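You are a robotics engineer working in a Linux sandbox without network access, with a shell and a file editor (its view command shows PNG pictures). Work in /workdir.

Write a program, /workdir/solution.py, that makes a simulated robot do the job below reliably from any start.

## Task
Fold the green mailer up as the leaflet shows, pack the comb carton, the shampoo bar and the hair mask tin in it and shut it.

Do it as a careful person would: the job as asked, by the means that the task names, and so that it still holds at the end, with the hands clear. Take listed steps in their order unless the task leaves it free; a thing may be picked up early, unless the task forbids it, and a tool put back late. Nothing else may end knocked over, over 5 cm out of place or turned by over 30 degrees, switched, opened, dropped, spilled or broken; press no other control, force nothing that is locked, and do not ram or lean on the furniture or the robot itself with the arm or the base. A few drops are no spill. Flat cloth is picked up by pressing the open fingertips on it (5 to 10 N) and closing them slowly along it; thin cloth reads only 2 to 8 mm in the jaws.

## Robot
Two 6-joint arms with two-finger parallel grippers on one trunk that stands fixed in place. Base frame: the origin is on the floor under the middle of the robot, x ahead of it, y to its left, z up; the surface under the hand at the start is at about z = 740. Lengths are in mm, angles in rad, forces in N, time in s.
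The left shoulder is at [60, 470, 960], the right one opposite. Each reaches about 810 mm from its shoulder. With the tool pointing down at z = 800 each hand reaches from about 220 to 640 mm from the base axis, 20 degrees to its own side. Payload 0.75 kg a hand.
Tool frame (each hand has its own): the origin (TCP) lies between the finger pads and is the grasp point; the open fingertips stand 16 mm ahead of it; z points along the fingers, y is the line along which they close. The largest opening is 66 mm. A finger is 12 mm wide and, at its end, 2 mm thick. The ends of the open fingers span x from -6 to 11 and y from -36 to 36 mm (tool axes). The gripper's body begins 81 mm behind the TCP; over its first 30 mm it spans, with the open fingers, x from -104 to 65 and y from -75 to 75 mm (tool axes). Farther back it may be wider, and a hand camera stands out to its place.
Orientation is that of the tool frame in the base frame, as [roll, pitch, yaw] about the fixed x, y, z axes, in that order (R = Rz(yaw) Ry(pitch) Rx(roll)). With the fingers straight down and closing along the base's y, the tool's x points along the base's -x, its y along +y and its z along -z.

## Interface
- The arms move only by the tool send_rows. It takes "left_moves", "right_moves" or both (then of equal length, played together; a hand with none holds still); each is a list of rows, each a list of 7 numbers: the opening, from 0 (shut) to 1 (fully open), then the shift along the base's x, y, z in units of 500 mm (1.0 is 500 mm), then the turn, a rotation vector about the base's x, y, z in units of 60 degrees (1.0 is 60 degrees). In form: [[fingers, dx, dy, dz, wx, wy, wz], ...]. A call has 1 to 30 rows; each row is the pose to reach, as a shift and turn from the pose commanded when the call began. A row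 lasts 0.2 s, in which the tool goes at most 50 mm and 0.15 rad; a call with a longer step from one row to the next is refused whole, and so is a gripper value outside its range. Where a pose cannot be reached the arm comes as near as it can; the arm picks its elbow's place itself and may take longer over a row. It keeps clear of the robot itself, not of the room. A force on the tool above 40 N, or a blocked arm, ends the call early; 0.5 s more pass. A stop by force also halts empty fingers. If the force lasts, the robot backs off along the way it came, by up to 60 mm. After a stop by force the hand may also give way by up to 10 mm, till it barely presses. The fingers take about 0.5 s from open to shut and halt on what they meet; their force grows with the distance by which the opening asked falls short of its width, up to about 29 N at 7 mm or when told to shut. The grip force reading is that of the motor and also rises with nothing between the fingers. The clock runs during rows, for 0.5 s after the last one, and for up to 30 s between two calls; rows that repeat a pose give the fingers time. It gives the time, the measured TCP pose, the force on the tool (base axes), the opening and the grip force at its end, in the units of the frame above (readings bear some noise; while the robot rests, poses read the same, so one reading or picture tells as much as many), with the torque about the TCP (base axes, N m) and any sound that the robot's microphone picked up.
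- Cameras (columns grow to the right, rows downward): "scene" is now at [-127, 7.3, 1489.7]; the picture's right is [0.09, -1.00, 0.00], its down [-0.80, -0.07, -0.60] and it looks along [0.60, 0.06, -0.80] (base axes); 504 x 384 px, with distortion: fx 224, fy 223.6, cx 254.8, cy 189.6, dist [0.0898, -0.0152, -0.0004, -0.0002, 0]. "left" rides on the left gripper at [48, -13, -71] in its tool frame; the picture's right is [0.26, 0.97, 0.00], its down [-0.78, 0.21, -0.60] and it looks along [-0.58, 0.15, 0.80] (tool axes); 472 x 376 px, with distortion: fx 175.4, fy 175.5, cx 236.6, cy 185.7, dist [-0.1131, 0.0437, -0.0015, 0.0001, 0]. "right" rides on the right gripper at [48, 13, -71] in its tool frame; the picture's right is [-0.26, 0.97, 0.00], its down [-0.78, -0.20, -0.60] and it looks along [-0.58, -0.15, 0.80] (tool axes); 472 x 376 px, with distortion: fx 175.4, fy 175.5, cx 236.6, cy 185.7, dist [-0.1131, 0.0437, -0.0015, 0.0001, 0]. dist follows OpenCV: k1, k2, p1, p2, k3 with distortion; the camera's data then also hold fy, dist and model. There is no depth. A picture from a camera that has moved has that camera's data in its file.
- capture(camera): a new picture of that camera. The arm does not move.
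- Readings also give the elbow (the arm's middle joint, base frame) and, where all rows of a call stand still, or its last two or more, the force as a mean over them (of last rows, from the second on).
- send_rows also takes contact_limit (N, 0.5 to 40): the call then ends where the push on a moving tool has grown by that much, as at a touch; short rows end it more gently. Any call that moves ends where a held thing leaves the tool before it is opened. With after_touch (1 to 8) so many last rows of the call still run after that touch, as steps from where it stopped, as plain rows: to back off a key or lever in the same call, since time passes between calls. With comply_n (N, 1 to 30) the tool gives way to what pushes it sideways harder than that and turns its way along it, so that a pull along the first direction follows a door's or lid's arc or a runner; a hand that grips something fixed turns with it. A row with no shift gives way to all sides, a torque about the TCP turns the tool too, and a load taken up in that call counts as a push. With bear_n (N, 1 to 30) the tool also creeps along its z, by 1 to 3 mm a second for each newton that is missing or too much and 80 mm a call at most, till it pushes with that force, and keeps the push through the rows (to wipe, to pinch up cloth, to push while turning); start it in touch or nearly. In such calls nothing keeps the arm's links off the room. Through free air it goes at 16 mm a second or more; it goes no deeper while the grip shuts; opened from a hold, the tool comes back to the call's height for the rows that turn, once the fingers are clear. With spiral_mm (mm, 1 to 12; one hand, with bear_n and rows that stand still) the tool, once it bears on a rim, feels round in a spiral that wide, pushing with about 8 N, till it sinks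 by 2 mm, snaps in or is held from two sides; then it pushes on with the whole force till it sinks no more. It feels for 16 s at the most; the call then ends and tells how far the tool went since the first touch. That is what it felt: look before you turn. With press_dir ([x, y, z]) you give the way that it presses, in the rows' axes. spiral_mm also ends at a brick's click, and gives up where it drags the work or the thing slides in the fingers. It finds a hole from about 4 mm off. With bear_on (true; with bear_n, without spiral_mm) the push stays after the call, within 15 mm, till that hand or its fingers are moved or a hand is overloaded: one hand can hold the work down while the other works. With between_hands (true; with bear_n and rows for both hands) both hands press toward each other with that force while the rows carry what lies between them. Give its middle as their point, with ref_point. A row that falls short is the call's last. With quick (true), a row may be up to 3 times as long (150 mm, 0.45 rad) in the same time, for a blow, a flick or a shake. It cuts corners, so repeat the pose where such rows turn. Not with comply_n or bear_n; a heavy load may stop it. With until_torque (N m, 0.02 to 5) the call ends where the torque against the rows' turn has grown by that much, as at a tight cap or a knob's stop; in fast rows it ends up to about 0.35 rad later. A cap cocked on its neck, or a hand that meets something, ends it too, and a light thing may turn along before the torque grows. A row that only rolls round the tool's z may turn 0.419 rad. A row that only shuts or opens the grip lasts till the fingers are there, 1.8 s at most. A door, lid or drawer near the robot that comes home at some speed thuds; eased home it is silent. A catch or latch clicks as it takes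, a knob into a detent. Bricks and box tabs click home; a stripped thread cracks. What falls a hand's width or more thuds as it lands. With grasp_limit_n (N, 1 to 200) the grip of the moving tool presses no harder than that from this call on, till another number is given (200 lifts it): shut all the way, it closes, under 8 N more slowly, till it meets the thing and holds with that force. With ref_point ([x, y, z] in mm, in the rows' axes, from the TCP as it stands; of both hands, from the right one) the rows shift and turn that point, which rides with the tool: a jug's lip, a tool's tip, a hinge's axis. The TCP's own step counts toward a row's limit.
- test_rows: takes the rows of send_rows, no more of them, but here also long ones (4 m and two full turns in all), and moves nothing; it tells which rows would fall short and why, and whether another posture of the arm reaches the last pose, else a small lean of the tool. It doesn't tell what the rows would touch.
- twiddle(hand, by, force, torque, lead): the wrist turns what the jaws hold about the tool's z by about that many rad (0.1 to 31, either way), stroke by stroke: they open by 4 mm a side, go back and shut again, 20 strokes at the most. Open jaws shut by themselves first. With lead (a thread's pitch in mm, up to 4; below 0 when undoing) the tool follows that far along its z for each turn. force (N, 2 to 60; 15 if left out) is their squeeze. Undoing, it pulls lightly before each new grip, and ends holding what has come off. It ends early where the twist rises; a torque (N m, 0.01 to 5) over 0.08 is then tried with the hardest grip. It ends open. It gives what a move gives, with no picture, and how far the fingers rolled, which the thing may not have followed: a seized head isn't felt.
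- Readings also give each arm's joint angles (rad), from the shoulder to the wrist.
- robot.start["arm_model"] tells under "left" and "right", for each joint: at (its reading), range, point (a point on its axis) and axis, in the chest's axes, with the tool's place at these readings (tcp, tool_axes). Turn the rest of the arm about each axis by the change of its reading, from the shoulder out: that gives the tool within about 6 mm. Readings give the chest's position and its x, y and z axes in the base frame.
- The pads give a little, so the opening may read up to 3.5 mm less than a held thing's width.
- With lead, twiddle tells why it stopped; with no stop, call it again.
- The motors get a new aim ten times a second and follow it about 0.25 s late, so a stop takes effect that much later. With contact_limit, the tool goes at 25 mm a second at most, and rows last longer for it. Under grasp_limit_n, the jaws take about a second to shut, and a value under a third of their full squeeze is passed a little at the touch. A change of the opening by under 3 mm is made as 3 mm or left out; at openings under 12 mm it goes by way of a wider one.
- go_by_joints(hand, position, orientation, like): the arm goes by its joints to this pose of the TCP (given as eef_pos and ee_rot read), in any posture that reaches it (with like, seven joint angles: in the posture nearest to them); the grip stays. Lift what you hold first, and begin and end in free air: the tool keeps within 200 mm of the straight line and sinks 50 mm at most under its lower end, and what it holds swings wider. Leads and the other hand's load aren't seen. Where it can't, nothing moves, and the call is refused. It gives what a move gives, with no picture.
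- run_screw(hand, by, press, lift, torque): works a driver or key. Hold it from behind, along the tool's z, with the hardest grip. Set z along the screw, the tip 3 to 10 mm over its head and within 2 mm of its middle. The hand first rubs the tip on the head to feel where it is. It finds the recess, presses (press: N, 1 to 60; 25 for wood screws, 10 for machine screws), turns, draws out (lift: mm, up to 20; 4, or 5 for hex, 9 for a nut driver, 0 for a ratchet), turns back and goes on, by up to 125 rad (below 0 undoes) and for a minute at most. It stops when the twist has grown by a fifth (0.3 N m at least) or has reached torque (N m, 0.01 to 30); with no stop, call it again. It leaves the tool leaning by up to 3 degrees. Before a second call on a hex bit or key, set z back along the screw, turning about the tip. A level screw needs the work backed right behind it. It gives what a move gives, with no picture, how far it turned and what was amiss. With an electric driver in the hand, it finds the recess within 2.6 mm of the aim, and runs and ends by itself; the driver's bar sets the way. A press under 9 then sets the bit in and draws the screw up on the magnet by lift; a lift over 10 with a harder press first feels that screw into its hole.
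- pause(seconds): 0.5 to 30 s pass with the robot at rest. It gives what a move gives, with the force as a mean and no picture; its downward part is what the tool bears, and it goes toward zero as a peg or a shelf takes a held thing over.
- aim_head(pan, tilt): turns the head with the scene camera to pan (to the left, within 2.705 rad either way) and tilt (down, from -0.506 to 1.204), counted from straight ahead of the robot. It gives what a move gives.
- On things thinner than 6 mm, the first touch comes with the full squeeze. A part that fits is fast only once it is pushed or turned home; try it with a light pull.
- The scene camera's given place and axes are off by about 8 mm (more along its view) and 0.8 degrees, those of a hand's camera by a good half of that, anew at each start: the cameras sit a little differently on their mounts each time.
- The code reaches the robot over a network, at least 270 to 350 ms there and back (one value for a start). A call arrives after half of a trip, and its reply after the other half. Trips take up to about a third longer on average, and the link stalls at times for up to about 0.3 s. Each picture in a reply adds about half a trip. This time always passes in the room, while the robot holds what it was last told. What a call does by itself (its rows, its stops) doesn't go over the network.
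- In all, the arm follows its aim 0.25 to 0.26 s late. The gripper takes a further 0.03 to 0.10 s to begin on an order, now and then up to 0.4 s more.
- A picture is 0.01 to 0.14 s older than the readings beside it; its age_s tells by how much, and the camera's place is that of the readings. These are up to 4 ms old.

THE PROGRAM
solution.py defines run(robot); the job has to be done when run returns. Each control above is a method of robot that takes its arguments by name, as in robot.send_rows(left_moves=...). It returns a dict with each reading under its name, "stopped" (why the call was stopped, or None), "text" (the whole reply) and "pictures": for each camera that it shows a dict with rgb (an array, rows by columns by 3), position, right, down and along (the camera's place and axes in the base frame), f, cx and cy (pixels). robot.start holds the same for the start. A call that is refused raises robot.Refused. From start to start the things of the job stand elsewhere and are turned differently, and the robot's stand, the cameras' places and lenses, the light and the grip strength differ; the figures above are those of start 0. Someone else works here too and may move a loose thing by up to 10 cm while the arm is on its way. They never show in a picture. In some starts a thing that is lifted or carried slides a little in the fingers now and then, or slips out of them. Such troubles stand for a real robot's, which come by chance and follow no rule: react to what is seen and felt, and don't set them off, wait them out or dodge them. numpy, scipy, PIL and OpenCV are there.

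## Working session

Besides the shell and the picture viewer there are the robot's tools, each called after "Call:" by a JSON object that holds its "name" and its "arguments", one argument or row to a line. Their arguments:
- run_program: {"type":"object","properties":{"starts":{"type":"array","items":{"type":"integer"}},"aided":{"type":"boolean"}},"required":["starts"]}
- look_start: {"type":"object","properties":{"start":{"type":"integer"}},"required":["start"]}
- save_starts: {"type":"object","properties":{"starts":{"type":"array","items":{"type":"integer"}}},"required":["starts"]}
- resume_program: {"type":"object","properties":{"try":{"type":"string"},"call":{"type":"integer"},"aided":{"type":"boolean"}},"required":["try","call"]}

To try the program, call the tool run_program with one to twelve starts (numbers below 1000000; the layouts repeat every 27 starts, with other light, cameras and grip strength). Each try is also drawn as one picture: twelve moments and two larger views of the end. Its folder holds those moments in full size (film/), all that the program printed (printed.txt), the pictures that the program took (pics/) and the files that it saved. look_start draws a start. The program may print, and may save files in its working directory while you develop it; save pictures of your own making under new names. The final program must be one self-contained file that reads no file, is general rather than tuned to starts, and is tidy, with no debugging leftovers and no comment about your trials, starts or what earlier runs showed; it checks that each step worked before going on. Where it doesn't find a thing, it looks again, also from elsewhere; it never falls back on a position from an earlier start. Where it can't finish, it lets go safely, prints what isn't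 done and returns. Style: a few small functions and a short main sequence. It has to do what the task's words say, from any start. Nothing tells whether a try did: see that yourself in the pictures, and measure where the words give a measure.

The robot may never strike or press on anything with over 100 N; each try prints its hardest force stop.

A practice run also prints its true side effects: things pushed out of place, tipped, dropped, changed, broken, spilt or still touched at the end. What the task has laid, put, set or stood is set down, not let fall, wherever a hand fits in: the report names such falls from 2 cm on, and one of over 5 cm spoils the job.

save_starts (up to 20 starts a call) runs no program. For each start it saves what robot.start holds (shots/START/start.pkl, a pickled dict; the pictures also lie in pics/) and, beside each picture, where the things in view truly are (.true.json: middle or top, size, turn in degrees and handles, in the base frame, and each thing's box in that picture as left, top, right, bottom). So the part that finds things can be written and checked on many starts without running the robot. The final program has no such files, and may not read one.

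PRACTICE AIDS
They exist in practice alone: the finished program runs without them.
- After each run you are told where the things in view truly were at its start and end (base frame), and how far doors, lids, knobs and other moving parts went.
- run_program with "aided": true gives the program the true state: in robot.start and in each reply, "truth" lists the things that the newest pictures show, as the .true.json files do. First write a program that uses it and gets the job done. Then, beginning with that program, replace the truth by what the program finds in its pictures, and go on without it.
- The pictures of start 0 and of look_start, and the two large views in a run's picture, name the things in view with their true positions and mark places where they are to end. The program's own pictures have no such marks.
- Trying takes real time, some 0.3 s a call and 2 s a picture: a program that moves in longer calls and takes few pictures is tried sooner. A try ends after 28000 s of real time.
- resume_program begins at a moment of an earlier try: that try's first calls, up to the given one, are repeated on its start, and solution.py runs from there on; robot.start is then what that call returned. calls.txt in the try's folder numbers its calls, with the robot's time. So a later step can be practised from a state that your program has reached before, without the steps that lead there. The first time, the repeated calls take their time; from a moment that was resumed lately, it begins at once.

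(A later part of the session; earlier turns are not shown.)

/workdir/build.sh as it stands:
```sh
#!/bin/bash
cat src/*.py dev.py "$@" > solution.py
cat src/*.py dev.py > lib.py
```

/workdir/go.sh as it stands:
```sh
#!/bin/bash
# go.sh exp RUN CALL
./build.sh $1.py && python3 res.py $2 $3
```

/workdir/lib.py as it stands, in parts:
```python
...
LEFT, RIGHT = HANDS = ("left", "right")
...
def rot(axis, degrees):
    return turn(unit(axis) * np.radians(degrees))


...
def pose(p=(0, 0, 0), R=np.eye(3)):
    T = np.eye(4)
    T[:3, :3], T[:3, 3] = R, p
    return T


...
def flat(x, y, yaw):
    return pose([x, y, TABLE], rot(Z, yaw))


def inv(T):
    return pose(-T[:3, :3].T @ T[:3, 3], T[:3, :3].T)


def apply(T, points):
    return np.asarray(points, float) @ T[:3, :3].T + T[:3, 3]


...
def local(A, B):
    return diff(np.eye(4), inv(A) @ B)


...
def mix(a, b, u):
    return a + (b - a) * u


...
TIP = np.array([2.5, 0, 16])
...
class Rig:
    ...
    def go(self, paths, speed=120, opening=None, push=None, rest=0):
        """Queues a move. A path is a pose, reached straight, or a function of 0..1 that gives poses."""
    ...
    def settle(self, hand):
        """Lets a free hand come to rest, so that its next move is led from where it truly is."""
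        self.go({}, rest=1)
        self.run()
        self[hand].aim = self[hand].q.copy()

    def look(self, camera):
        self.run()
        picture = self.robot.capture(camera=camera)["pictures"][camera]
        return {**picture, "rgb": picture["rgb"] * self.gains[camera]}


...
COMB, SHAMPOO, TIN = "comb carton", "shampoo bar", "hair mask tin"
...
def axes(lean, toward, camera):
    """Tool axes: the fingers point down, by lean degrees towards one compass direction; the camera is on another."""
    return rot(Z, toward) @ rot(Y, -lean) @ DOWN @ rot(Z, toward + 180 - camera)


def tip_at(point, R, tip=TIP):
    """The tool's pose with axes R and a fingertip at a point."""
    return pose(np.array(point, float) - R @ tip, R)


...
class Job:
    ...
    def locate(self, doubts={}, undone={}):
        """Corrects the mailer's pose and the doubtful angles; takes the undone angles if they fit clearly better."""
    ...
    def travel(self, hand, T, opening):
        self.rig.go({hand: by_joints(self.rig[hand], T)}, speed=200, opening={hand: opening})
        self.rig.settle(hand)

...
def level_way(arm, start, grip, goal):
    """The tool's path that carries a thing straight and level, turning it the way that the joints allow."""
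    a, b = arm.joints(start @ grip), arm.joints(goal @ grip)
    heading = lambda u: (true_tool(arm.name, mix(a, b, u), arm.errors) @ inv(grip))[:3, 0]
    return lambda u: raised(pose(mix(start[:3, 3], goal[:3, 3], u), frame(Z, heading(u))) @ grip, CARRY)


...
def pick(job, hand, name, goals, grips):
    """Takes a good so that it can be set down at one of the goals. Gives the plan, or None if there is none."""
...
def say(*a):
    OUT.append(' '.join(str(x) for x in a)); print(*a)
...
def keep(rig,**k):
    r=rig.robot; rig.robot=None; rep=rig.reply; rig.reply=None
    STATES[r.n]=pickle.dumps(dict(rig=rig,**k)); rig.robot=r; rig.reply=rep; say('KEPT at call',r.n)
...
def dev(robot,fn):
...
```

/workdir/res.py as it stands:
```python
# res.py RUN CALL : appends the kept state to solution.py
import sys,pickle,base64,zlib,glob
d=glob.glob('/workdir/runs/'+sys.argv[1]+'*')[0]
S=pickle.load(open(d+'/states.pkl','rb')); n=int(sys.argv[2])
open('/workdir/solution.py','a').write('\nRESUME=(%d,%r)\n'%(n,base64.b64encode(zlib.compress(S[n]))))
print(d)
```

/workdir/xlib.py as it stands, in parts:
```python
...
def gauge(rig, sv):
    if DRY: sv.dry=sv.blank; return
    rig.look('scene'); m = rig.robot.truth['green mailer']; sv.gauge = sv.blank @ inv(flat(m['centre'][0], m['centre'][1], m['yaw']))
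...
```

```bash
cd /workdir; ls runs/101_start151/pics runs/100_start151/pics | tail -60; cat runs/101_start151/out.txt; grep -n "pack" -A12 runs/100_start151/out.txt | cut -c1-220 | head -60
```

```text
223_left.json
223_left.png
224_right.json
224_right.png
226_left.json
226_left.png
227_right.json
227_right.png
236_left.json
236_left.png
237_right.json
237_right.png
242_left.json
242_left.png
243_right.json
243_right.png
263_left.json
263_left.png
264_right.json
264_right.png
269_left.json
269_left.png
270_right.json
270_right.png
273_left.json
273_left.png
274_right.json
274_right.png
278_right.json
278_right.png
284_left.json
284_left.png
285_right.json
285_right.png
291_right.json
291_right.png
297_left.json
297_left.png
298_right.json
298_right.png
299_scene.json
299_scene.png
300_left.json
300_left.png
301_right.json
301_right.png

runs/101_start151/pics:
291_left.json
291_left.png
292_right.json
292_right.png
294_left.json
294_left.png
296_left.json
296_left.png
298_left.json
298_left.png
300_left.json
300_left.png
15
[245 690s] set box[402, -21, 745] -89 t4 | F89 B86 lfe89 rfe89 lbe89 rbe89 LO89 LT90 LI89 RO89 RT90 RI89 Ltab85.3/2.5 Rtab85.3/2.5 comb[ 2 -2 15] t4 | l [-189  -20  130] e[0 0 1] F[0 0 0] g0 | r [ 0 -5  9] e[-235   45  -84] F[ 8 10 -4] g48
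[247 692s] row4 box[394, -23, 790] -89 t4 | F89 B87 rfe89 lbe89 rbe89 LO89 LT90 LI89 RO89 RT90 RI89 Ltab85.3/2.5 Rtab85.3/2.5 comb[ 1 -3 59] t4 | l [-189  -20  130] e[0 0 1] F[0 0 0] g0 | r [  1 -13  54] e[-234   37  -39] F[15 19 -6] g48
[249 694s] row7 box[380, -23, 829] -89 t4 | F89 B87 rfe89 lbe89 rbe89 LO89 LT90 LI89 RO89 RT90 RI89 Ltab85.3/2.5 Rtab85.3/2.5 comb[ 1 -2 98] t4 | l [-189  -20  130] e[0 0 1] F[ 0 -1 -1] g0 | r [  1 -27  93] e[-234   23    0] F[14 19 -4] g48
[251 696s] row10 box[360, -48, 748] -91 t6 | F89 B88 rfe89 lbe89 rbe89 LO89 LT90 LI89 RO89 RT90 RI89 lid-2 Ltab85.3/2.5 Rtab85.3/2.5 comb[-4  8 16] t6 | l [-189  -20  130] e[0 0 1] F[0 0 0] g0 | r [ 87 -35  93] e[-148   15    0] F[ 9 13 -4] g48
[253 698s] row13 box[359, -48, 741] -91 t0 | F89 B88 rfe89 lbe89 rbe89 LO89 LT90 RO89 RT90 RI89 Rtab85.3/2.5 comb[-4  7 11] t0 | l [-189  -20  130] e[0 0 1] F[ 0  0 -1] g0 | r [174 -44  93] e[-61   5   0] F[11 10 -3] g48
EXC list index out of range []
99:>> pack
100-KEPT at call 232
101:>> pack_good comb carton
102-KEPT at call 232
103-   [234] comb carton moved [-1.3 -4.7] err[-2.6 -1.2] -0
104-   [240] moved [-1.5  2.9  1.1] fit0.49 err[1.4 6.9 1.3]
105-[240 681s] put_in box[399, -21, 741] -91 t0 | rfe89 lbe89 rbe89 LO89 LT90 LI89 RO89 RT90 RI89 Ltab85.3/2.5 Rtab85.3/2.5 | l [-189  -20  130] e[0 0 1] F[0 0 0] g0 | r [238 -57  93] e[0 0 0] F[ -1  -2 -10] g41
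106:>> pack_good shampoo bar
107-KEPT at call 243
108-   [246] shampoo bar moved [-3.4 -0.3] err[-4.2  0.6] -1
109-   [255] moved [ 4.8 -8.6 -3. ] fit0.09 err[-100.2  -53.3   62.3]
110-[255 716s] put_in box[329, -118, 800] -155 t89 | F89 B89 LO89 LT90 LI89 RO89 RT90 RI89 Ltab85.3/2.5 Rtab85.4/2.5 comb[ 4 11 24] t90 | l [-193  -21  130] e[0 0 1] F[ 0  0 -1] g0 | r [231 -29  92] e[0 0 0] F[ -1  -1 -1
111:EXC the mailer is not to be seen in the shape that it should have [('g', 1782), ('pack', 1506), ('g', 1782), ('pack_good', 1495), ('put_in', 1462), ('_locate', 1749), ('locate', 893), ('require', 29)]
```

```bash
cd /workdir; python3 mont.py v/a.png 2 2 runs/101_start151/pics/291_left.png runs/101_start151/pics/292_right.png runs/100_start151/pics/23[67]_*.png; cat mont.py; grep -h -B1 "put_in box" runs/100_*/out.txt runs/097_*/out.txt | grep moved | cut -c1-100
```

```text
import sys, cv2, numpy as np
def mont(files, out, cols=3, scale=1.0, labels=None):
    ims=[]
    for i,f in enumerate(files):
        im=cv2.imread(f) if isinstance(f,str) else f
        if scale!=1: im=cv2.resize(im,None,fx=scale,fy=scale,interpolation=cv2.INTER_CUBIC if scale>1 else cv2.INTER_AREA)
        im=im.copy()
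        lab=labels[i] if labels else (f[-28:] if isinstance(f,str) else str(i))
        cv2.putText(im,lab,(3,12),cv2.FONT_HERSHEY_SIMPLEX,0.45,(0,255,255),1)
        ims.append(im)
    h=max(i.shape[0] for i in ims); w=max(i.shape[1] for i in ims)
    rows=(len(ims)+cols-1)//cols
    M=np.zeros((rows*h,cols*w,3),np.uint8)
    for k,im in enumerate(ims):
        M[k//cols*h:k//cols*h+im.shape[0],k%cols*w:k%cols*w+im.shape[1]]=im
    cv2.imwrite(out,M)
if __name__=='__main__':
    mont(sys.argv[4:],sys.argv[1],int(sys.argv[2]),float(sys.argv[3]))
   [234] moved [-2.1 -1.6  0.4] fit0.63 err[0.4 3.  0.4]
   [246] moved [0.3 6.9 0.8] fit0.69 err[-1.3  1.9  0.2]
   [258] moved [-0.2  0.   0. ] fit0.65 err[-1.5  1.9  0.2]
   [240] moved [-2.1  2.   0.9] fit0.52 err[1.7 5.8 0.8]
   [252] moved [-1.1  3.7 -1.5] fit0.57 err[-1.4  2.4 -0.7]
   [265] moved [-0.1  0.   0. ] fit0.57 err[-1.6  2.5 -0.7]
   [240] moved [-1.5  2.9  1.1] fit0.49 err[1.4 6.9 1.3]
   [255] moved [ 4.8 -8.6 -3. ] fit0.09 err[-100.2  -53.3   62.3]
   [235] moved [-1.5 -2.1 -0.4] fit0.56 err[1.4 0.6 0.6]
   [248] moved [-2.8  5.  -0.5] fit0.68 err[-0.5  1.6  0.1]
   [260] moved [ 0.1 -0.3  0. ] fit0.67 err[-0.4  1.3  0.1]
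   [228] moved [-1.   1.7  1.7] fit0.55 err[1.8 6.2 1.8]
   [241] moved [2.1 6.6 3.2] fit0.64 err[-0.1  1.9  0.1]
   [254] moved [0.2 0.  0.1] fit0.58 err[0.1 1.9 0.2]
   [229] moved [-0.6 -1.5 -0.3] fit0.63 err[ 3.8  5.7 -0. ]
   [242] moved [-1.6 11.4  2.5] fit0.61 err[-0.5  4.1 -0.6]
   [254] moved [-0.2  0.1  0.4] fit0.59 err[-0.7  4.2 -0.1]
   [235] moved [-3.1 -2.1  0.1] fit0.69 err[2.  1.3 0.7]
   [248] moved [-3.4  9.4 -1.4] fit0.65 err[0.5 1.7 0.3]
   [261] moved [-0.1 -0.1 -0.2] fit0.63 err[0.5 1.6 0.1]
   [235] moved [-2.4 -3.4  0.3] fit0.66 err[-0.3  0.3  0.4]
   [248] moved [ 0.8  9.1 -0.1] fit0.71 err[-0.6  0.3  0.4]
   [261] moved [-0.  -0.1  0.1] fit0.66 err[-0.6  0.2  0.5]
   [243] moved [-1.5  2.2  1.2] fit0.56 err[1.3 5.4 2.4]
   [255] moved [-1.4  6.3  0.5] fit0.64 err[-1.1  0.7 -0.2]
   [267] moved [-0.2 -0.2  0.1] fit0.61 err[-1.3  0.5 -0.1]
   [218] moved [-1.5  1.1  0.9] fit0.67 err[1.1 4.  1.2]
   [231] moved [-0.4  0.9 -0.2] fit0.63 err[ 2.4  3.1 -0.6]
   [243] moved [-0.8  8.9  1.8] fit0.65 err[-0.4  2.   0.2]
   [255] moved [-0.  -0.4  0.1] fit0.63 err[-0.5  1.6  0.3]
   [246] moved [0.2 1.5 0.8] fit0.56 err[2.3 7.2 0.6]
   [258] moved [-3.1  8.6 -1.9] fit0.60 err[-0.1  2.8 -1.4]
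   [269] moved [-0.   0.   0.6] fit0.57 err[-0.2  2.8 -0.8]
   [267] moved [-0.  -1.8  0.1] fit0.58 err[ 3.4  0.9 -0.1]
   [280] moved [-2.3  9.   0.5] fit0.64 err[-0.1 -0.  -0.6]
   [292] moved [-0.  -0.1  0.6] fit0.66 err[-0.1 -0.1 -0. ]
   [226] moved [-0.8 -2.5 -0.1] fit0.50 err[ 2.4  4.  -0.5]
   [238] moved [-1.1  6.  -0.5] fit0.73 err[ 0.4  2.  -1. ]
   [250] moved [ 0.   0.1 -0. ] fit0.65 err[ 0.4  2.1 -1. ]
```

View /workdir/v/a.png

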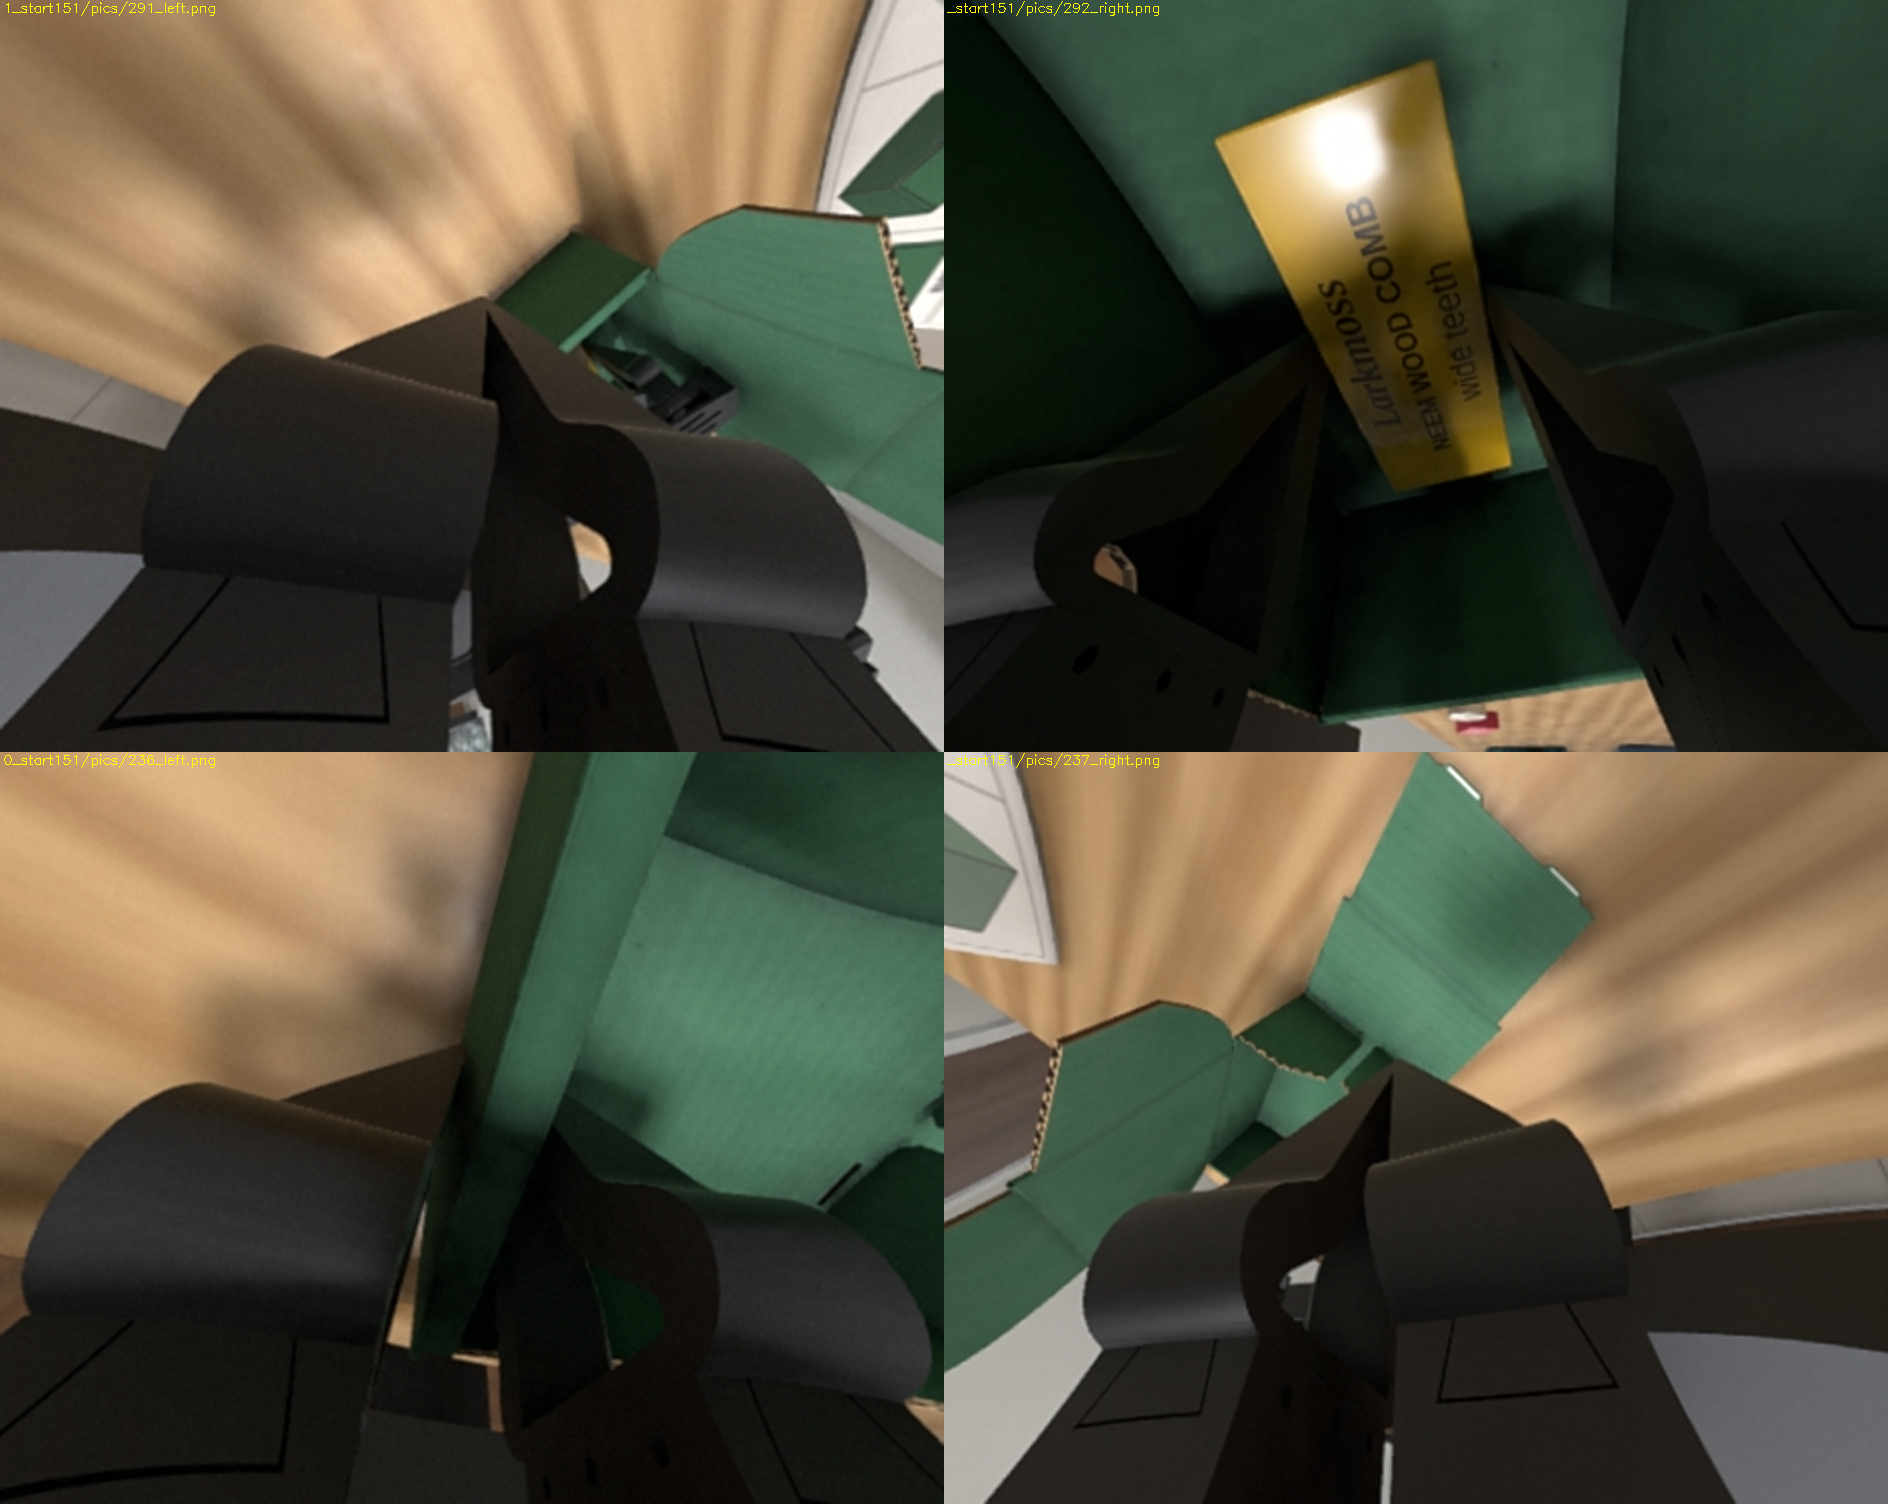

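```bash
cd /workdir; grep -h "steer_tuck box" runs/100_*/out.txt runs/097_*/out.txt | grep -o "comb\[[^]]*\]" | head -20
cat > e62.py <<'E'
def true_box(j):
    for c in ('scene',LEFT): j.rig.look(c)
    m=j.rig.robot.truth['green mailer']; return j.gauge@flat(m['centre'][0],m['centre'][1],m['yaw'])
def main(rig,j=None):
    B=j.box=true_box(j)
    grip=tip_at([0,0,10],axes(0,180,0),TIP-5*Z)
    at=lambda x,y,z: j.box@pose([x,y,z])@grip
    j.travel(RIGHT,at(235,-50,88),48)
    for y,z,op in ((-18,6,48),(-22,6,48),(-26,6,48),(-30,6,48),(-14,6,48),(-10,6,48)):
        rig.go({RIGHT:at(0,-28,88)},rest=1,opening={RIGHT:op})
        rig.go({RIGHT:at(0,y,z)},speed=50,rest=3)
        B=true_box(j); T=rig.robot.truth
        say('y',y,'box moved',local(j.box,B)[[0,1,5]],'tilt',T['green mailer']['tilt'],[T[k]['now'] for k in ('front wall','back wall','lid')], apply(inv(B),apply(rig[RIGHT].tool,TIP)))
        rig.go({RIGHT:at(0,y,25)},speed=50)
        rig.go({RIGHT:at(0,-28,88)},speed=70)
        B=true_box(j); say('   after',local(j.box,B)[[0,1,5]]); j.box=B
def run(robot): dev(robot,main)
E
./go.sh e62 100_start151 232
```

```text
comb[-1 -4 11]
comb[ 0  0 11]
comb[ 0 -4 11]
comb[ 0 -2 11]
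comb[ 2 -2 11]
comb[ 1 -3 11]
comb[-2 -4 11]
comb[ 0 -2 11]
comb[ 2 -6 11]
comb[-1 -2 11]
comb[ 2 -4 11]
comb[ 1 -1 11]
/workdir/runs/100_start151
```

Call:
{"name": "resume_program", "arguments": {
  "try": "runs/100_start151",
  "call": 232,
  "aided": true
}}

```text
start 151: the program ran to its end; ended at 737 s after 51 calls; force stops 4, the hardest at 42 N; side effects: none; picture: runs/102_start151/film.png
truly, at the start (base frame, mm): green mailer middle [312.0, -93.0, 741.0], turned -67.0 degrees; comb carton middle [424.0, 241.0, 748.0], turned -109.0 degrees; green mailer inside top [315.0, -92.0, 743.0], turned -67.0 degrees; shampoo bar middle [603.0, 223.0, 750.0], turned -158.0 degrees; hair mask tin middle [333.0, 206.0, 749.0], turned 160.0 degrees; green mailer front wall middle [225.0, -131.0, 741.0], turned to 0.0 degrees (shut 90.0, open 0.0); green mailer left front ear middle [180.0, -23.0, 741.0], turned to -0.0 degrees (shut 90.0, open 0.0); green mailer left outer wall middle [261.0, 25.0, 741.0], turned to -0.0 degrees (shut 90.0, open 0.0); green mailer back wall middle [399.0, -56.0, 741.0], turned to -0.0 degrees (shut 90.0, open 0.0); green mailer right front ear middle [272.0, -237.0, 741.0], turned to -0.0 degrees (shut 90.0, open 0.0); green mailer left lid wing middle [441.0, 81.0, 741.0], turned to 0.0 degrees (shut 90.0, open 0.0); green mailer right outer wall middle [363.0, -212.0, 741.0], turned to -0.0 degrees (shut 90.0, open 0.0); green mailer left wall top middle [245.0, 61.0, 741.0], turned to 0.0 degrees (shut 90.0, open 0.0); green mailer left back ear middle [351.0, 50.0, 741.0], turned to 0.0 degrees (shut 90.0, open 0.0); green mailer right back ear middle [443.0, -163.0, 741.0], turned to 0.0 degrees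 (shut 90.0, open 0.0); green mailer right wall top middle [378.0, -248.0, 741.0], turned to 0.0 degrees (shut 90.0, open 0.0)
truly, at the end (base frame, mm): green mailer middle [389.0, -22.0, 741.0], turned -92.0 degrees; comb carton middle [439.0, -647.0, 748.0], turned 99.0 degrees; green mailer inside top [393.0, -22.0, 743.0], turned -92.0 degrees; shampoo bar middle [317.0, -773.0, 750.0], turned 60.0 degrees; green mailer front wall middle [330.0, -19.0, 777.0], turned to 89.0 degrees (shut 90.0, open 0.0); green mailer lid middle [452.0, -25.0, 870.0], turned to -1.3 degrees (shut 90.0, open 0.0); green mailer left wall top middle [393.0, 68.0, 813.0], turned to 89.7 degrees (shut 90.0, open 0.0); green mailer right wall top middle [385.0, -112.0, 813.0], turned to 89.8 degrees (shut 90.0, open 0.0); green mailer back wall middle [449.0, -25.0, 777.0], turned to 88.8 degrees (shut 90.0, open 0.0); green mailer left front ear middle [360.0, 70.0, 776.0], turned to 89.5 degrees (shut 90.0, open 0.0); green mailer left inner wall middle [393.0, 64.0, 778.0], turned to 89.7 degrees (shut 90.0, open 0.0); green mailer right front ear middle [352.0, -111.0, 776.0], turned to 89.5 degrees (shut 90.0, open 0.0); green mailer right inner wall middle [385.0, -108.0, 778.0], turned to 89.6 degrees (shut 90.0, open 0.0); green mailer left lid wing middle [456.0, 84.0, 870.0], turned to 0.5 degrees (shut 90.0, open 0.0); green mailer left outer wall middle [393.0, 72.0, 777.0], turned to 89.6 degrees (shut 90.0, open 0.0); green mailer right outer wall middle [385.0, -115.0, 777.0], turned to 89.6 degrees (shut 90.0, open 0.0)
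truly, parts that move: green mailer front wall turns from 90 (shut) to 0 (open) degrees: 0 at the start, 0 to 154.9 on the way, 89 at the end; green mailer left front ear turns from 90 (shut) to 0 (open) degrees: -0 at the start, -55.4 to 121.8 on the way, 89.5 at the end; green mailer left outer wall turns from 90 (shut) to 0 (open) degrees: -0 at the start, -0 to 90.3 on the way, 89.6 at the end; green mailer back wall turns from 90 (shut) to 0 (open) degrees: -0 at the start, -0.7 to 92.4 on the way, 88.8 at the end; green mailer right front ear turns from 90 (shut) to 0 (open) degrees: -0 at the start, -55.4 to 122.4 on the way, 89.5 at the end; green mailer left lid wing turns from 90 (shut) to 0 (open) degrees: 0 at the start, 0 to 0.6 on the way, 0.5 at the end; green mailer right outer wall turns from 90 (shut) to 0 (open) degrees: -0 at the start, -0 to 90.3 on the way, 89.6 at the end; green mailer left wall top turns from 90 (shut) to 0 (open) degrees: 0 at the start, 0 to 97.9 on the way, 89.7 at the end
```

```bash
cd /workdir; cat runs/102*/out.txt
```

```text
y -18 box moved [-10.2   9.8   0. ] tilt 0 [91.1, 89.5, -0.9] [ -3.1 -20.3  51.9]
   after [-1.  2.  1.]
y -22 box moved [-8.  9. -1.] tilt 0 [91.1, 89.6, -0.8] [ -3.  -21.   51.9]
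   after [-2.  2. -2.]
y -26 box moved [-6.1  3.8  0. ] tilt 0 [91.1, 89.7, -0.7] [ -2.6 -21.1  51.5]
   after [ 3.2 -4.9 -1. ]
y -30 box moved [-6.1  1.7 -1. ] tilt 0 [90.6, 89.7, -0.4] [ -2.6 -22.   51.8]
   after [ 0.2 -4.   0. ]
y -14 box moved [ 0.3 -5.   0. ] tilt 0 [88.3, 87.5, -0.4] [-1.2 -8.4 13.2]
   after [ 0.2 -4.   0. ]
y -10 box moved [ 0.1 -1.   0. ] tilt 0 [88.5, 87.2, -1.4] [-0.4 -8.  13. ]
   after [ 1.1 -0.9  1. ]
```

```bash
cd /workdir; for d in runs/100_start{149,150,152,153,154,155} runs/097_start14{4,5}; do echo $d; grep -E "\] (put_in|press_side) box" $d/out.txt | cut -c1-330 | sed -E 's/lfe.*Rtab[0-9.\/]*//; s/rfe.*Rtab[0-9.\/]*//' ; done; grep -v "^ *$" runs/102*/printed.txt | cut -c1-300 | head -30
```

```text
runs/100_start149
[219 644s] press_side box[400, -19, 741] -90 t0 | F90 B89  | l [-192  -15  129] e[0 0 0] F[ 3 -2  1] g0 | r [ 84  -5 104] e[0 0 0] F[ -9 -13   1] g0
[223 655s] press_side box[399, -22, 741] -90 t0 | F90 B89 rfe89 LO89 LT80 LI98 RT91 RI88 lid-1 lw1 Ltab85.4/3.7 | l [-88  -7 104] e[0 0 0] F[-9 16  0] g0
[234 687s] put_in box[397, -18, 741] -90 t0 |  | l [-188  -18  131] e[0 0 1] F[ 0  0 -1] g0 | r [237 -49  93] e[0 0 0] F[  0  -2 -10] g41
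[246 722s] put_in box[405, -20, 741] -89 t0 |  comb[-1 -4 11] t0 | l [-189  -22  132] e[0 0 2] F[ 1  0 -1] g0 | r [235 -59  92] e[0 0 0] F[ -1  -1 -10] g48
[258 753s] put_in box[405, -20, 741] -89 t0 |  comb[-1 -4 11] t0 sham[-1 -1 28] t0 | l [-189  -22  131] e[0 0 2] F[0 0 0] g0 | r [236 -49  93] e[0 0 0] F[  0   1 -10] g54
runs/100_start150
[225 656s] press_side box[403, -14, 741] -90 t0 | F90 B89  | l [-191  -19  129] e[0 0 0] F[-1  1 -2] g0 | r [ 86  -3 103] e[0 0 0] F[-10 -12   2] g0
[229 668s] press_side box[402, -17, 741] -91 t0 | F90 B89 lbe89 LO89 LT82 LI97 RT90 RI89 Ltab85.3/3.5 | l [-90  -5 103] e[0 0 0] F[-8 14  1] g0
[240 700s] put_in box[400, -13, 741] -90 t0 |  | l [-188  -21  129] e[ 0 -1  1] F[ 1  0 -1] g0 | r [237 -56  92] e[0 0 0] F[  1   0 -11] g41
[252 736s] put_in box[407, -15, 741] -90 t0 |  comb[-1  0 11] t0 | l [-186  -30  129] e[ 0 -1  1] F[0 0 0] g0 | r [237 -47  92] e[0 0 0] F[  1   0 -11] g48
[265 772s] put_in box[407, -15, 741] -90 t0 |  comb[ 0  0 11] t0 sham[ 0 -1 29] t0 | l [-186  -30  129] e[ 0 -1  1] F[ 0  0 -1] g0 | r [235 -50  94] e[0 0 0] F[  1  -1 -11] g54
runs/100_start152
[221 611s] press_side box[400, -17, 741] -90 t0 | F90 B89  | l [-191  -15  128] e[0 0 0] F[ 0  0 -1] g0 | r [ 85  -4 104] e[0 0 0] F[ -9 -14   2] g0
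[225 622s] press_side box[398, -20, 741] -90 t0 | F90 B89 rfe89 LO89 LT83 LI96 RT90 RI88 lid-1 lw1 Ltab85.3/3.4 | l [-91  -7 104] e[0 0 0] F[-9 16  1] g0
[235 651s] put_in box[397, -18, 741] -90 t0 |  | l [-188  -20  128] e[0 0 0] F[ 0 -1  0] g0 | r [237 -47  92] e[0 0 0] F[ -1  -1 -10] g41
[248 687s] put_in box[401, -17, 741] -90 t0 |  comb[ 1 -5 11] t0 | l [-184  -26  129] e[0 0 1] F[0 0 0] g0 | r [238 -54  92] e[0 0 0] F[  0  -2 -11] g48
[260 720s] put_in box[401, -17, 741] -90 t0 |  comb[ 1 -5 11] t0 sham[ 0 -2 29] t0 | l [-185  -26  129] e[0 0 1] F[-1  0  0] g0 | r [236 -50  92] e[0 0 0] F[ -1  -2 -10] g54
runs/100_start153
[214 605s] press_side box[397, -18, 741] -90 t0 | F90 B89  | l [-190  -19  128] e[0 0 0] F[-1  2 -2] g0 | r [ 85  -5 105] e[0 0 0] F[ -7 -10   3] g0
[218 616s] press_side box[395, -22, 741] -90 t0 | F90 B89 lbe89 LO89 LT81 LI98 RT90 RI89 lid-1 lw1 Ltab85.2/3.6 | l [-91  -5 103] e[0 0 0] F[-9 16  0] g0
[228 645s] put_in box[394, -19, 741] -90 t0 |  | l [-189  -16  130] e[0 0 1] F[0 1 0] g0 | r [235 -60  93] e[0 0 0] F[ 2 -1 -9] g41
[241 682s] put_in box[405, -23, 741] -85 t0 |  comb[ 0 -1 11] t0 | l [-192  -12  130] e[0 0 1] F[1 0 0] g0 | r [230 -68  93] e[0 0 0] F[ 1  0 -9] g48
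[254 717s] put_in box[405, -23, 741] -85 t0 |  comb[ 0 -1 11] t0 sham[ 0 -4 29] t0 | l [-192  -11  130] e[0 0 1] F[0 1 0] g0 | r [236 -50  93] e[0 0 0] F[ 1 -1 -8] g54
runs/100_start154
[214 598s] press_side box[405, -23, 741] -90 t0 | F90 B89 rbe89 LT81 RO89 RT80 RI98 lw1 rw-1 Rtab85.2/3.7 | l [-194  -15  128] e[-1  0  0] F[ 1  3 -1] g0 | r [ 86  -5 103] e[0 0 0] F[ -9 -13   2] g0
[218 609s] press_side box[404, -26, 741] -90 t0 | F90 B89 lbe89 LO89 LT81 LI98 RT91 RI88 lw1 Ltab85.4/3.6 | l [-91  -8 104] e[0 0 0] F[-8 14  1] g0
[229 639s] put_in box[402, -23, 741] -90 t0 | lbe89 rbe89 LO89 LT89 LI89 RO89 RT91 RI88 lw1 rw-1 Ltab85.3/2.6 Rtab85.3/2.4 | l [-191  -20  129] e[-1  0  1] F[ 1  0 -1] g0 | r [235 -47  94] e[0 0 0] F[ -2  -2 -10] g41
[242 675s] put_in box[415, -26, 741] -87 t0 |  comb[ 1 -2 11] t0 | l [-191  -23  130] e[-1  0  1] F[ 0 -1  0] g0 | r [234 -71  92] e[0 0 0] F[ -1  -2 -10] g48
[254 708s] put_in box[415, -26, 741] -87 t0 |  comb[ 1 -2 11] t0 sham[ 0  1 29] t0 | l [-190  -22  130] e[-1  0  2] F[-1  0  0] g0 | r [236 -51  92] e[0 0 0] F[ -1  -1 -10] g54
runs/100_start155
[220 642s] press_side box[397, -22, 741] -91 t0 | F89 B89  | l [-193  -21  129] e[0 0 0] F[ 2 -2 -1] g0 | r [ 84  -6 105] e[0 0 0] F[ -8 -11   2] g0
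[224 654s] press_side box[396, -25, 741] -91 t0 | F89 B89 lfe89 lbe89 LO89 LT81 LI97 RT91 lw1 Ltab85.2/3.5 | l [-89  -9 104] e[0 0 0] F[-10  15   0] g0
[235 685s] put_in box[394, -21, 741] -91 t0 |  | l [-188  -19  130] e[0 0 1] F[ 1  0 -1] g0 | r [236 -48  93] e[0 0 0] F[ 2  0 -7] g41
[248 722s] put_in box[403, -19, 741] -92 t0 |  comb[ 1 -3 11] t0 | l [-184  -33  131] e[ 0 -1  1] F[0 0 0] g0 | r [240 -55  93] e[0 0 0] F[  0  -3 -10] g48
[261 758s] put_in box[403, -19, 741] -92 t0 |  comb[ 1 -3 11] t0 sham[ 0  0 29] t0 | l [-184  -34  131] e[ 0 -1  2] F[-1  0  0] g0 | r [235 -47  93] e[0 0 0] F[ -1  -2 -11] g54
runs/097_start144
[216 608s] press_side box[404, -15, 741] -89 t0 | F90 B89  | l [-191  -16  128] e[ 0 -1  0] F[ 2 -1  0] g0 | r [ 85  -3 104] e[0 0 0] F[ -8 -11   2] g0
[220 619s] press_side box[402, -19, 741] -90 t0 | F90 B89 lfe89 lbe89 LO89 LT81 LI97 RT90 lid-1 Ltab85.4/3.6 | l [-92  -6 105] e[0 0 0] F[-9 17  0] g0
[231 649s] put_in box[401, -17, 741] -89 t0 |  | l [-191  -21  130] e[0 0 1] F[ 0 -1 -1] g0 | r [236 -50  93] e[0 0 0] F[ 1  0 -8] g41
[243 685s] put_in box[411, -19, 741] -88 t0 |  comb[ 3 -6 11] t0 | l [-191  -24  130] e[0 0 1] F[ 0  0 -1] g0 | r [233 -66  91] e[0 0 0] F[  1  -1 -10] g48
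[255 718s] put_in box[411, -19, 741] -88 t0 |  comb[ 3 -6 11] t0 sham[ 0 -5 29] t0 | l [-191  -24  131] e[0 0 2] F[ 0  1 -1] g0 | r [234 -49  92] e[0 0 0] F[ 0 -1 -9] g54
runs/097_start145
   [236] ['stops so far: 1, the hardest at 40 N', 'stopped in row 22 (right hand): the force on the tool passed its limit at 40 N (the readings are from after the stop); the commanded pose is now the measured one']
   [237] ['stops so far: 1, the hardest at 40 N']
   [238] ['stops so far: 1, the hardest at 40 N']
   [239] ['stops so far: 1, the hardest at 40 N']
y -18 box moved [-10.2   9.8   0. ] tilt 0 [91.1, 89.5, -0.9] [ -3.1 -20.3  51.9]
   [242] ['stops so far: 1, the hardest at 40 N']
   after [-1.  2.  1.]
   [245] ['stops so far: 2, the hardest at 40 N', 'stopped in row 13 (right hand): the force on the tool passed its limit at 40 N (the readings are from after the stop); the commanded pose is now the measured one']
   [246] ['stops so far: 2, the hardest at 40 N']
   [247] ['stops so far: 2, the hardest at 40 N']
   [248] ['stops so far: 2, the hardest at 40 N']
y -22 box moved [-8.  9. -1.] tilt 0 [91.1, 89.6, -0.8] [ -3.  -21.   51.9]
   [251] ['stops so far: 2, the hardest at 40 N']
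   after [-2.  2. -2.]
   [254] ['stops so far: 3, the hardest at 42 N', 'stopped in row 14 (right hand): the force on the tool passed its limit at 42 N (the readings are from after the stop); the commanded pose is now the measured one']
   [255] ['stops so far: 3, the hardest at 42 N']
   [256] ['stops so far: 3, the hardest at 42 N']
   [257] ['stops so far: 3, the hardest at 42 N']
y -26 box moved [-6.1  3.8  0. ] tilt 0 [91.1, 89.7, -0.7] [ -2.6 -21.1  51.5]
   [260] ['stops so far: 3, the hardest at 42 N']
   after [ 3.2 -4.9 -1. ]
   [263] ['stops so far: 4, the hardest at 42 N', 'stopped in row 13 (right hand): the force on the tool passed its limit at 41 N (the readings are from after the stop); the commanded pose is now the measured one']
   [264] ['stops so far: 4, the hardest at 42 N']
   [265] ['stops so far: 4, the hardest at 42 N']
   [266] ['stops so far: 4, the hardest at 42 N']
y -30 box moved [-6.1  1.7 -1. ] tilt 0 [90.6, 89.7, -0.4] [ -2.6 -22.   51.8]
   [269] ['stops so far: 4, the hardest at 42 N']
   after [ 0.2 -4.   0. ]
   [272] ['stops so far: 4, the hardest at 42 N']
y -14 box moved [ 0.3 -5.   0. ] tilt 0 [88.3, 87.5, -0.4] [-1.2 -8.4 13.2]
```

```bash
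cd /workdir; cat > e63.py <<'E'
def st(j,lab):
    j.rig.run(); n=j.rig.robot.n; j.rig.look('scene')
    T=j.rig.robot.truth; m=T['green mailer']; B=j.gauge@flat(m['centre'][0],m['centre'][1],m['yaw']); c=T[COMB]
    say(lab,'box',local(j.B0,B)[[0,1,5]],'z',m['centre'][2],'tilt',m['tilt'],'' if m['n']>n else '??',[T[k]['now'] for k in ('front wall','back wall','lid')],'tip',apply(inv(j.B0),apply(j.rig[RIGHT].tool,TIP)),'comb',apply(inv(j.B0),apply(j.gauge,c['centre'])),'' if c['n']>n else '?','g%.0f'%j.rig[RIGHT].gap)
    return B
def main(rig,j=None):
    CUR[0]=j; j.B0=j.box; j.B0=j.box=st(j,'start')
    goals=[j.box@pose([0,-2,6],rot(Z,yaw)) for yaw in (0,180)]
    source,grip,goal=pick(j,RIGHT,COMB,goals,[(0,0)])
    goal=inv(j.box)@goal
    at=lambda x,y,z: j.box@pose([x,y,z],goal[:3,:3])
    rig.go({RIGHT:level_way(rig[RIGHT],source,grip,at(245,-50,0))},speed=150)
    rig.go({RIGHT:at(235,-50,88)@grip}); rig.settle(RIGHT)
    rig.go({RIGHT:at(0,-28,88)@grip},rest=1)
    st(j,'over'); keep(rig,j=j,grip=grip,goal=goal)
    for u in (0.25,0.5,0.7,0.85,1):
        rig.go({RIGHT:at(0,mix(-28,-2,u),mix(88,6,u))@grip},speed=50); st(j,'down %.2f'%u)
    rig.go({},opening={RIGHT:48},rest=3); rig.run(grasp_limit_n=200); st(j,'open')
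    rig.go({RIGHT:at(0,-2,25)@grip},speed=50); st(j,'up')
    for u in (0.25,0.5,0.75,1):
        rig.go({RIGHT:at(0,mix(-2,-28,u),mix(25,88,u))@grip},speed=50); st(j,'up %.2f'%u)
    rig.go({RIGHT:at(235,-50,88)@grip},speed=150); st(j,'out')
def run(robot): dev(robot,main)
E
./go.sh e63 100_start151 232
```

```text
/workdir/runs/100_start151
```

Call:
{"name": "resume_program", "arguments": {
  "try": "runs/100_start151",
  "call": 232,
  "aided": true
}}

```text
start 151: the program ran to its end; ended at 707 s after 33 calls; force stops 0; side effects: none; picture: runs/103_start151/film.png
truly, at the start (base frame, mm): green mailer middle [312.0, -93.0, 741.0], turned -67.0 degrees; comb carton middle [424.0, 241.0, 748.0], turned -109.0 degrees; green mailer inside top [315.0, -92.0, 743.0], turned -67.0 degrees; shampoo bar middle [603.0, 223.0, 750.0], turned -158.0 degrees; hair mask tin middle [333.0, 206.0, 749.0], turned 160.0 degrees; green mailer front wall middle [225.0, -131.0, 741.0], turned to 0.0 degrees (shut 90.0, open 0.0); green mailer left front ear middle [180.0, -23.0, 741.0], turned to -0.0 degrees (shut 90.0, open 0.0); green mailer left outer wall middle [261.0, 25.0, 741.0], turned to -0.0 degrees (shut 90.0, open 0.0); green mailer back wall middle [399.0, -56.0, 741.0], turned to -0.0 degrees (shut 90.0, open 0.0); green mailer right front ear middle [272.0, -237.0, 741.0], turned to -0.0 degrees (shut 90.0, open 0.0); green mailer left lid wing middle [441.0, 81.0, 741.0], turned to 0.0 degrees (shut 90.0, open 0.0); green mailer right outer wall middle [363.0, -212.0, 741.0], turned to -0.0 degrees (shut 90.0, open 0.0); green mailer left wall top middle [245.0, 61.0, 741.0], turned to 0.0 degrees (shut 90.0, open 0.0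); green mailer left back ear middle [351.0, 50.0, 741.0], turned to 0.0 degrees (shut 90.0, open 0.0); green mailer right back ear middle [443.0, -163.0, 741.0], turned to 0.0 degrees (shut 90.0, open 0.0); green mailer right wall top middle [378.0, -248.0, 741.0], turned to 0.0 degrees (shut 90.0, open 0.0)
truly, at the end (base frame, mm): green mailer middle [408.0, -23.0, 741.0], turned -89.0 degrees; comb carton middle [404.0, -24.0, 751.0], turned 91.0 degrees; green mailer inside top [412.0, -23.0, 743.0], turned -89.0 degrees; shampoo bar middle [317.0, -773.0, 750.0], turned 60.0 degrees; hair mask tin middle [320.0, -645.0, 749.0], turned 101.0 degrees; green mailer left lid wing middle [469.0, 86.0, 870.0], turned to 0.5 degrees (shut 90.0, open 0.0); green mailer left wall top middle [407.0, 67.0, 813.0], turned to 90.1 degrees (shut 90.0, open 0.0); green mailer left outer wall middle [407.0, 70.0, 777.0], turned to 89.6 degrees (shut 90.0, open 0.0); green mailer left inner wall middle [407.0, 63.0, 778.0], turned to 89.3 degrees (shut 90.0, open 0.0); green mailer right wall top middle [410.0, -114.0, 813.0], turned to 90.3 degrees (shut 90.0, open 0.0); green mailer right outer wall middle [410.0, -117.0, 777.0], turned to 89.6 degrees (shut 90.0, open 0.0); green mailer right inner wall middle [410.0, -110.0, 778.0], turned to 89.1 degrees (shut 90.0, open 0.0); green mailer right lid wing middle [473.0, -131.0, 870.0], turned to 0.1 degrees (shut 90.0, open 0.0); green mailer lid middle [471.0, -22.0, 870.0], turned to -1.5 degrees (shut 90.0, open 0.0); green mailer front wall middle [349.0, -24.0, 777.0], turned to 89.2 degrees (shut 90.0, open 0.0); green mailer tuck flap middle [475.0, -22.0, 959.0], turned to -0.2 degrees (shut 90.0, open 0.0)
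truly, parts that move: green mailer front wall turns from 90 (shut) to 0 (open) degrees: 0 at the start, 0 to 90.1 on the way, 89.2 at the end; green mailer left front ear turns from 90 (shut) to 0 (open) degrees: -0 at the start, -0 to -0 on the way, -0 at the end; green mailer left outer wall turns from 90 (shut) to 0 (open) degrees: -0 at the start, -0 to 89.6 on the way, 89.6 at the end; green mailer back wall turns from 90 (shut) to 0 (open) degrees: -0 at the start, -0 to 89.3 on the way, 88.9 at the end; green mailer right front ear turns from 90 (shut) to 0 (open) degrees: -0 at the start, -0 to -0 on the way, -0 at the end; green mailer left lid wing turns from 90 (shut) to 0 (open) degrees: 0 at the start, 0 to 0.5 on the way, 0.5 at the end; green mailer right outer wall turns from 90 (shut) to 0 (open) degrees: -0 at the start, -0 to 89.6 on the way, 89.6 at the end; green mailer left wall top turns from 90 (shut) to 0 (open) degrees: 0 at the start, 0 to 90.1 on the way, 90.1 at the end
```

```bash
cd /workdir; cat runs/103*/out.txt
```

```text
start box [-3.  -3.9 -0.1] z 741.0 tilt 0  [90.1, 89.3, -1.0] tip [319.3 -57.9 223. ] comb [622.4  45.4   8. ]  g0
   [235] comb carton moved [-1.1 -4.4] err[-2.4 -0.9] 0
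over box [0. 0. 0.] z 741.0 tilt 0  [90.1, 89.3, -1.0] tip [  0.7 -28.4  92.5] comb [  2.5 -30.   98. ]  g41
KEPT at call 241
down 0.25 box [0. 0. 0.] z 741.0 tilt 0  [90.1, 89.3, -1.0] tip [ -0.2 -20.7  73.2] comb [  1.4 -22.   79. ]  g41
down 0.50 box [0. 0. 0.] z 741.0 tilt 0  [90.1, 89.3, -1.0] tip [  0.9 -14.9  51.1] comb [  2.3 -16.   57. ]  g41
down 0.70 box [0. 0. 0.] z 743.0 tilt 2  [90.1, 89.3, -1.0] tip [ 1.1 -9.6 35. ] comb [  3.2 -10.9  41. ]  g41
down 0.85 box [-0.  2.  1.] z 745.0 tilt 3  [90.1, 89.2, -1.7] tip [ 0.1 -5.  24.6] comb [ 2.1 -6.  30. ]  g41
down 1.00 box [-0.  2.  1.] z 746.0 tilt 4  [90.0, 88.2, -2.3] tip [-0.6 -1.6 12.7] comb [ 1.1 -3.  19. ]  g41
open box [0. 0. 1.] z 745.0 tilt 3  [89.2, 87.0, -4.4] tip [-0.4 -2.4  9.5] comb [ 1.1 -4.  14. ]  g48
up box [1.8 9.  2. ] z 741.0 tilt 0  [89.2, 88.7, -1.8] tip [-0.  -2.4 31.9] comb [ 2.9  5.1 11. ]  g48
up 0.25 box [1.8 9.  2. ] z 741.0 tilt 0  [89.2, 88.9, -1.5] tip [ 0.6 -8.1 46.6] comb [ 2.9  5.1 11. ]  g48
up 0.50 box [1.8 9.  2. ] z 741.0 tilt 0  [89.2, 88.9, -1.5] tip [ -0.6 -15.2  62.7] comb [ 2.9  5.1 11. ]  g48
up 0.75 box [1.8 9.  2. ] z 741.0 tilt 0  [89.2, 88.9, -1.5] tip [ -0.2 -21.8  78.8] comb [ 2.9  5.1 11. ]  g48
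up 1.00 box [1.8 9.  2. ] z 741.0 tilt 0  [89.2, 88.9, -1.5] tip [ -0.8 -28.5  94.5] comb [ 2.9  5.1 11. ]  g48
out box [1.8 9.  2. ] z 741.0 tilt 0  [89.2, 88.9, -1.5] tip [235.  -48.4  94.2] comb [ 2.9  5.1 11. ]  g48
```

```bash
cd /workdir; cat > e64.py <<'E'
def st(j,lab):
    j.rig.run(); n=j.rig.robot.n; j.rig.look('scene')
    T=j.rig.robot.truth; m=T['green mailer']; B=j.gauge@flat(m['centre'][0],m['centre'][1],m['yaw']); c=T[COMB]
    say(lab,'box',local(j.B0,B)[[0,1,5]],'z',m['centre'][2],'tilt',m['tilt'],'' if m['n']>n else '??',[T[k]['now'] for k in ('front wall','back wall','lid')],'tip',apply(inv(j.B0),apply(j.rig[RIGHT].tool,TIP)),'comb',apply(inv(j.B0),apply(j.gauge,c['centre'])),'t',c['tilt'],'' if c['n']>n else '?','g%.0f'%j.rig[RIGHT].gap)
    return B
def main(rig,j=None):
    CUR[0]=j; j.B0=j.box; j.B0=j.box=st(j,'start'); Y0=-8
    goals=[j.box@pose([0,Y0,17],rot(Z,yaw)@rot(Y,-13)) for yaw in (0,180)]
    source,grip,goal=pick(j,RIGHT,COMB,goals,[(0,40)])
    st(j,'picked')
    goal=inv(j.box)@goal; say(goal)
    at=lambda x,y,z: j.box@pose([x,y,z],goal[:3,:3])
    rig.go({RIGHT:level_way(rig[RIGHT],source,grip,at(245,-50,0))},speed=150)
    rig.go({RIGHT:at(235,-50,98)@grip}); rig.settle(RIGHT); st(j,'beside'); B=j.box; j.locate(); j.box=B
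    rig.go({RIGHT:at(0,-28,98)@grip},rest=1)
    st(j,'over'); keep(rig,j=j,grip=grip,goal=goal)
    for u in (0.5,0.7,0.85,1):
        rig.go({RIGHT:at(0,mix(-28,Y0,u),mix(98,17,u))@grip},speed=50); st(j,'down %.2f'%u)
    rig.go({},opening={RIGHT:48},rest=3); rig.run(grasp_limit_n=200); st(j,'open')
    for u in (0.15,0.3,0.5,1):
        rig.go({RIGHT:at(0,mix(Y0,-28,u),mix(17,98,u))@grip},speed=50); st(j,'up %.2f'%u)
    rig.go({RIGHT:at(235,-50,98)@grip},speed=150); st(j,'out')
def run(robot): dev(robot,main)
E
./go.sh e64 100_start151 232
```

```text
/workdir/runs/100_start151
```

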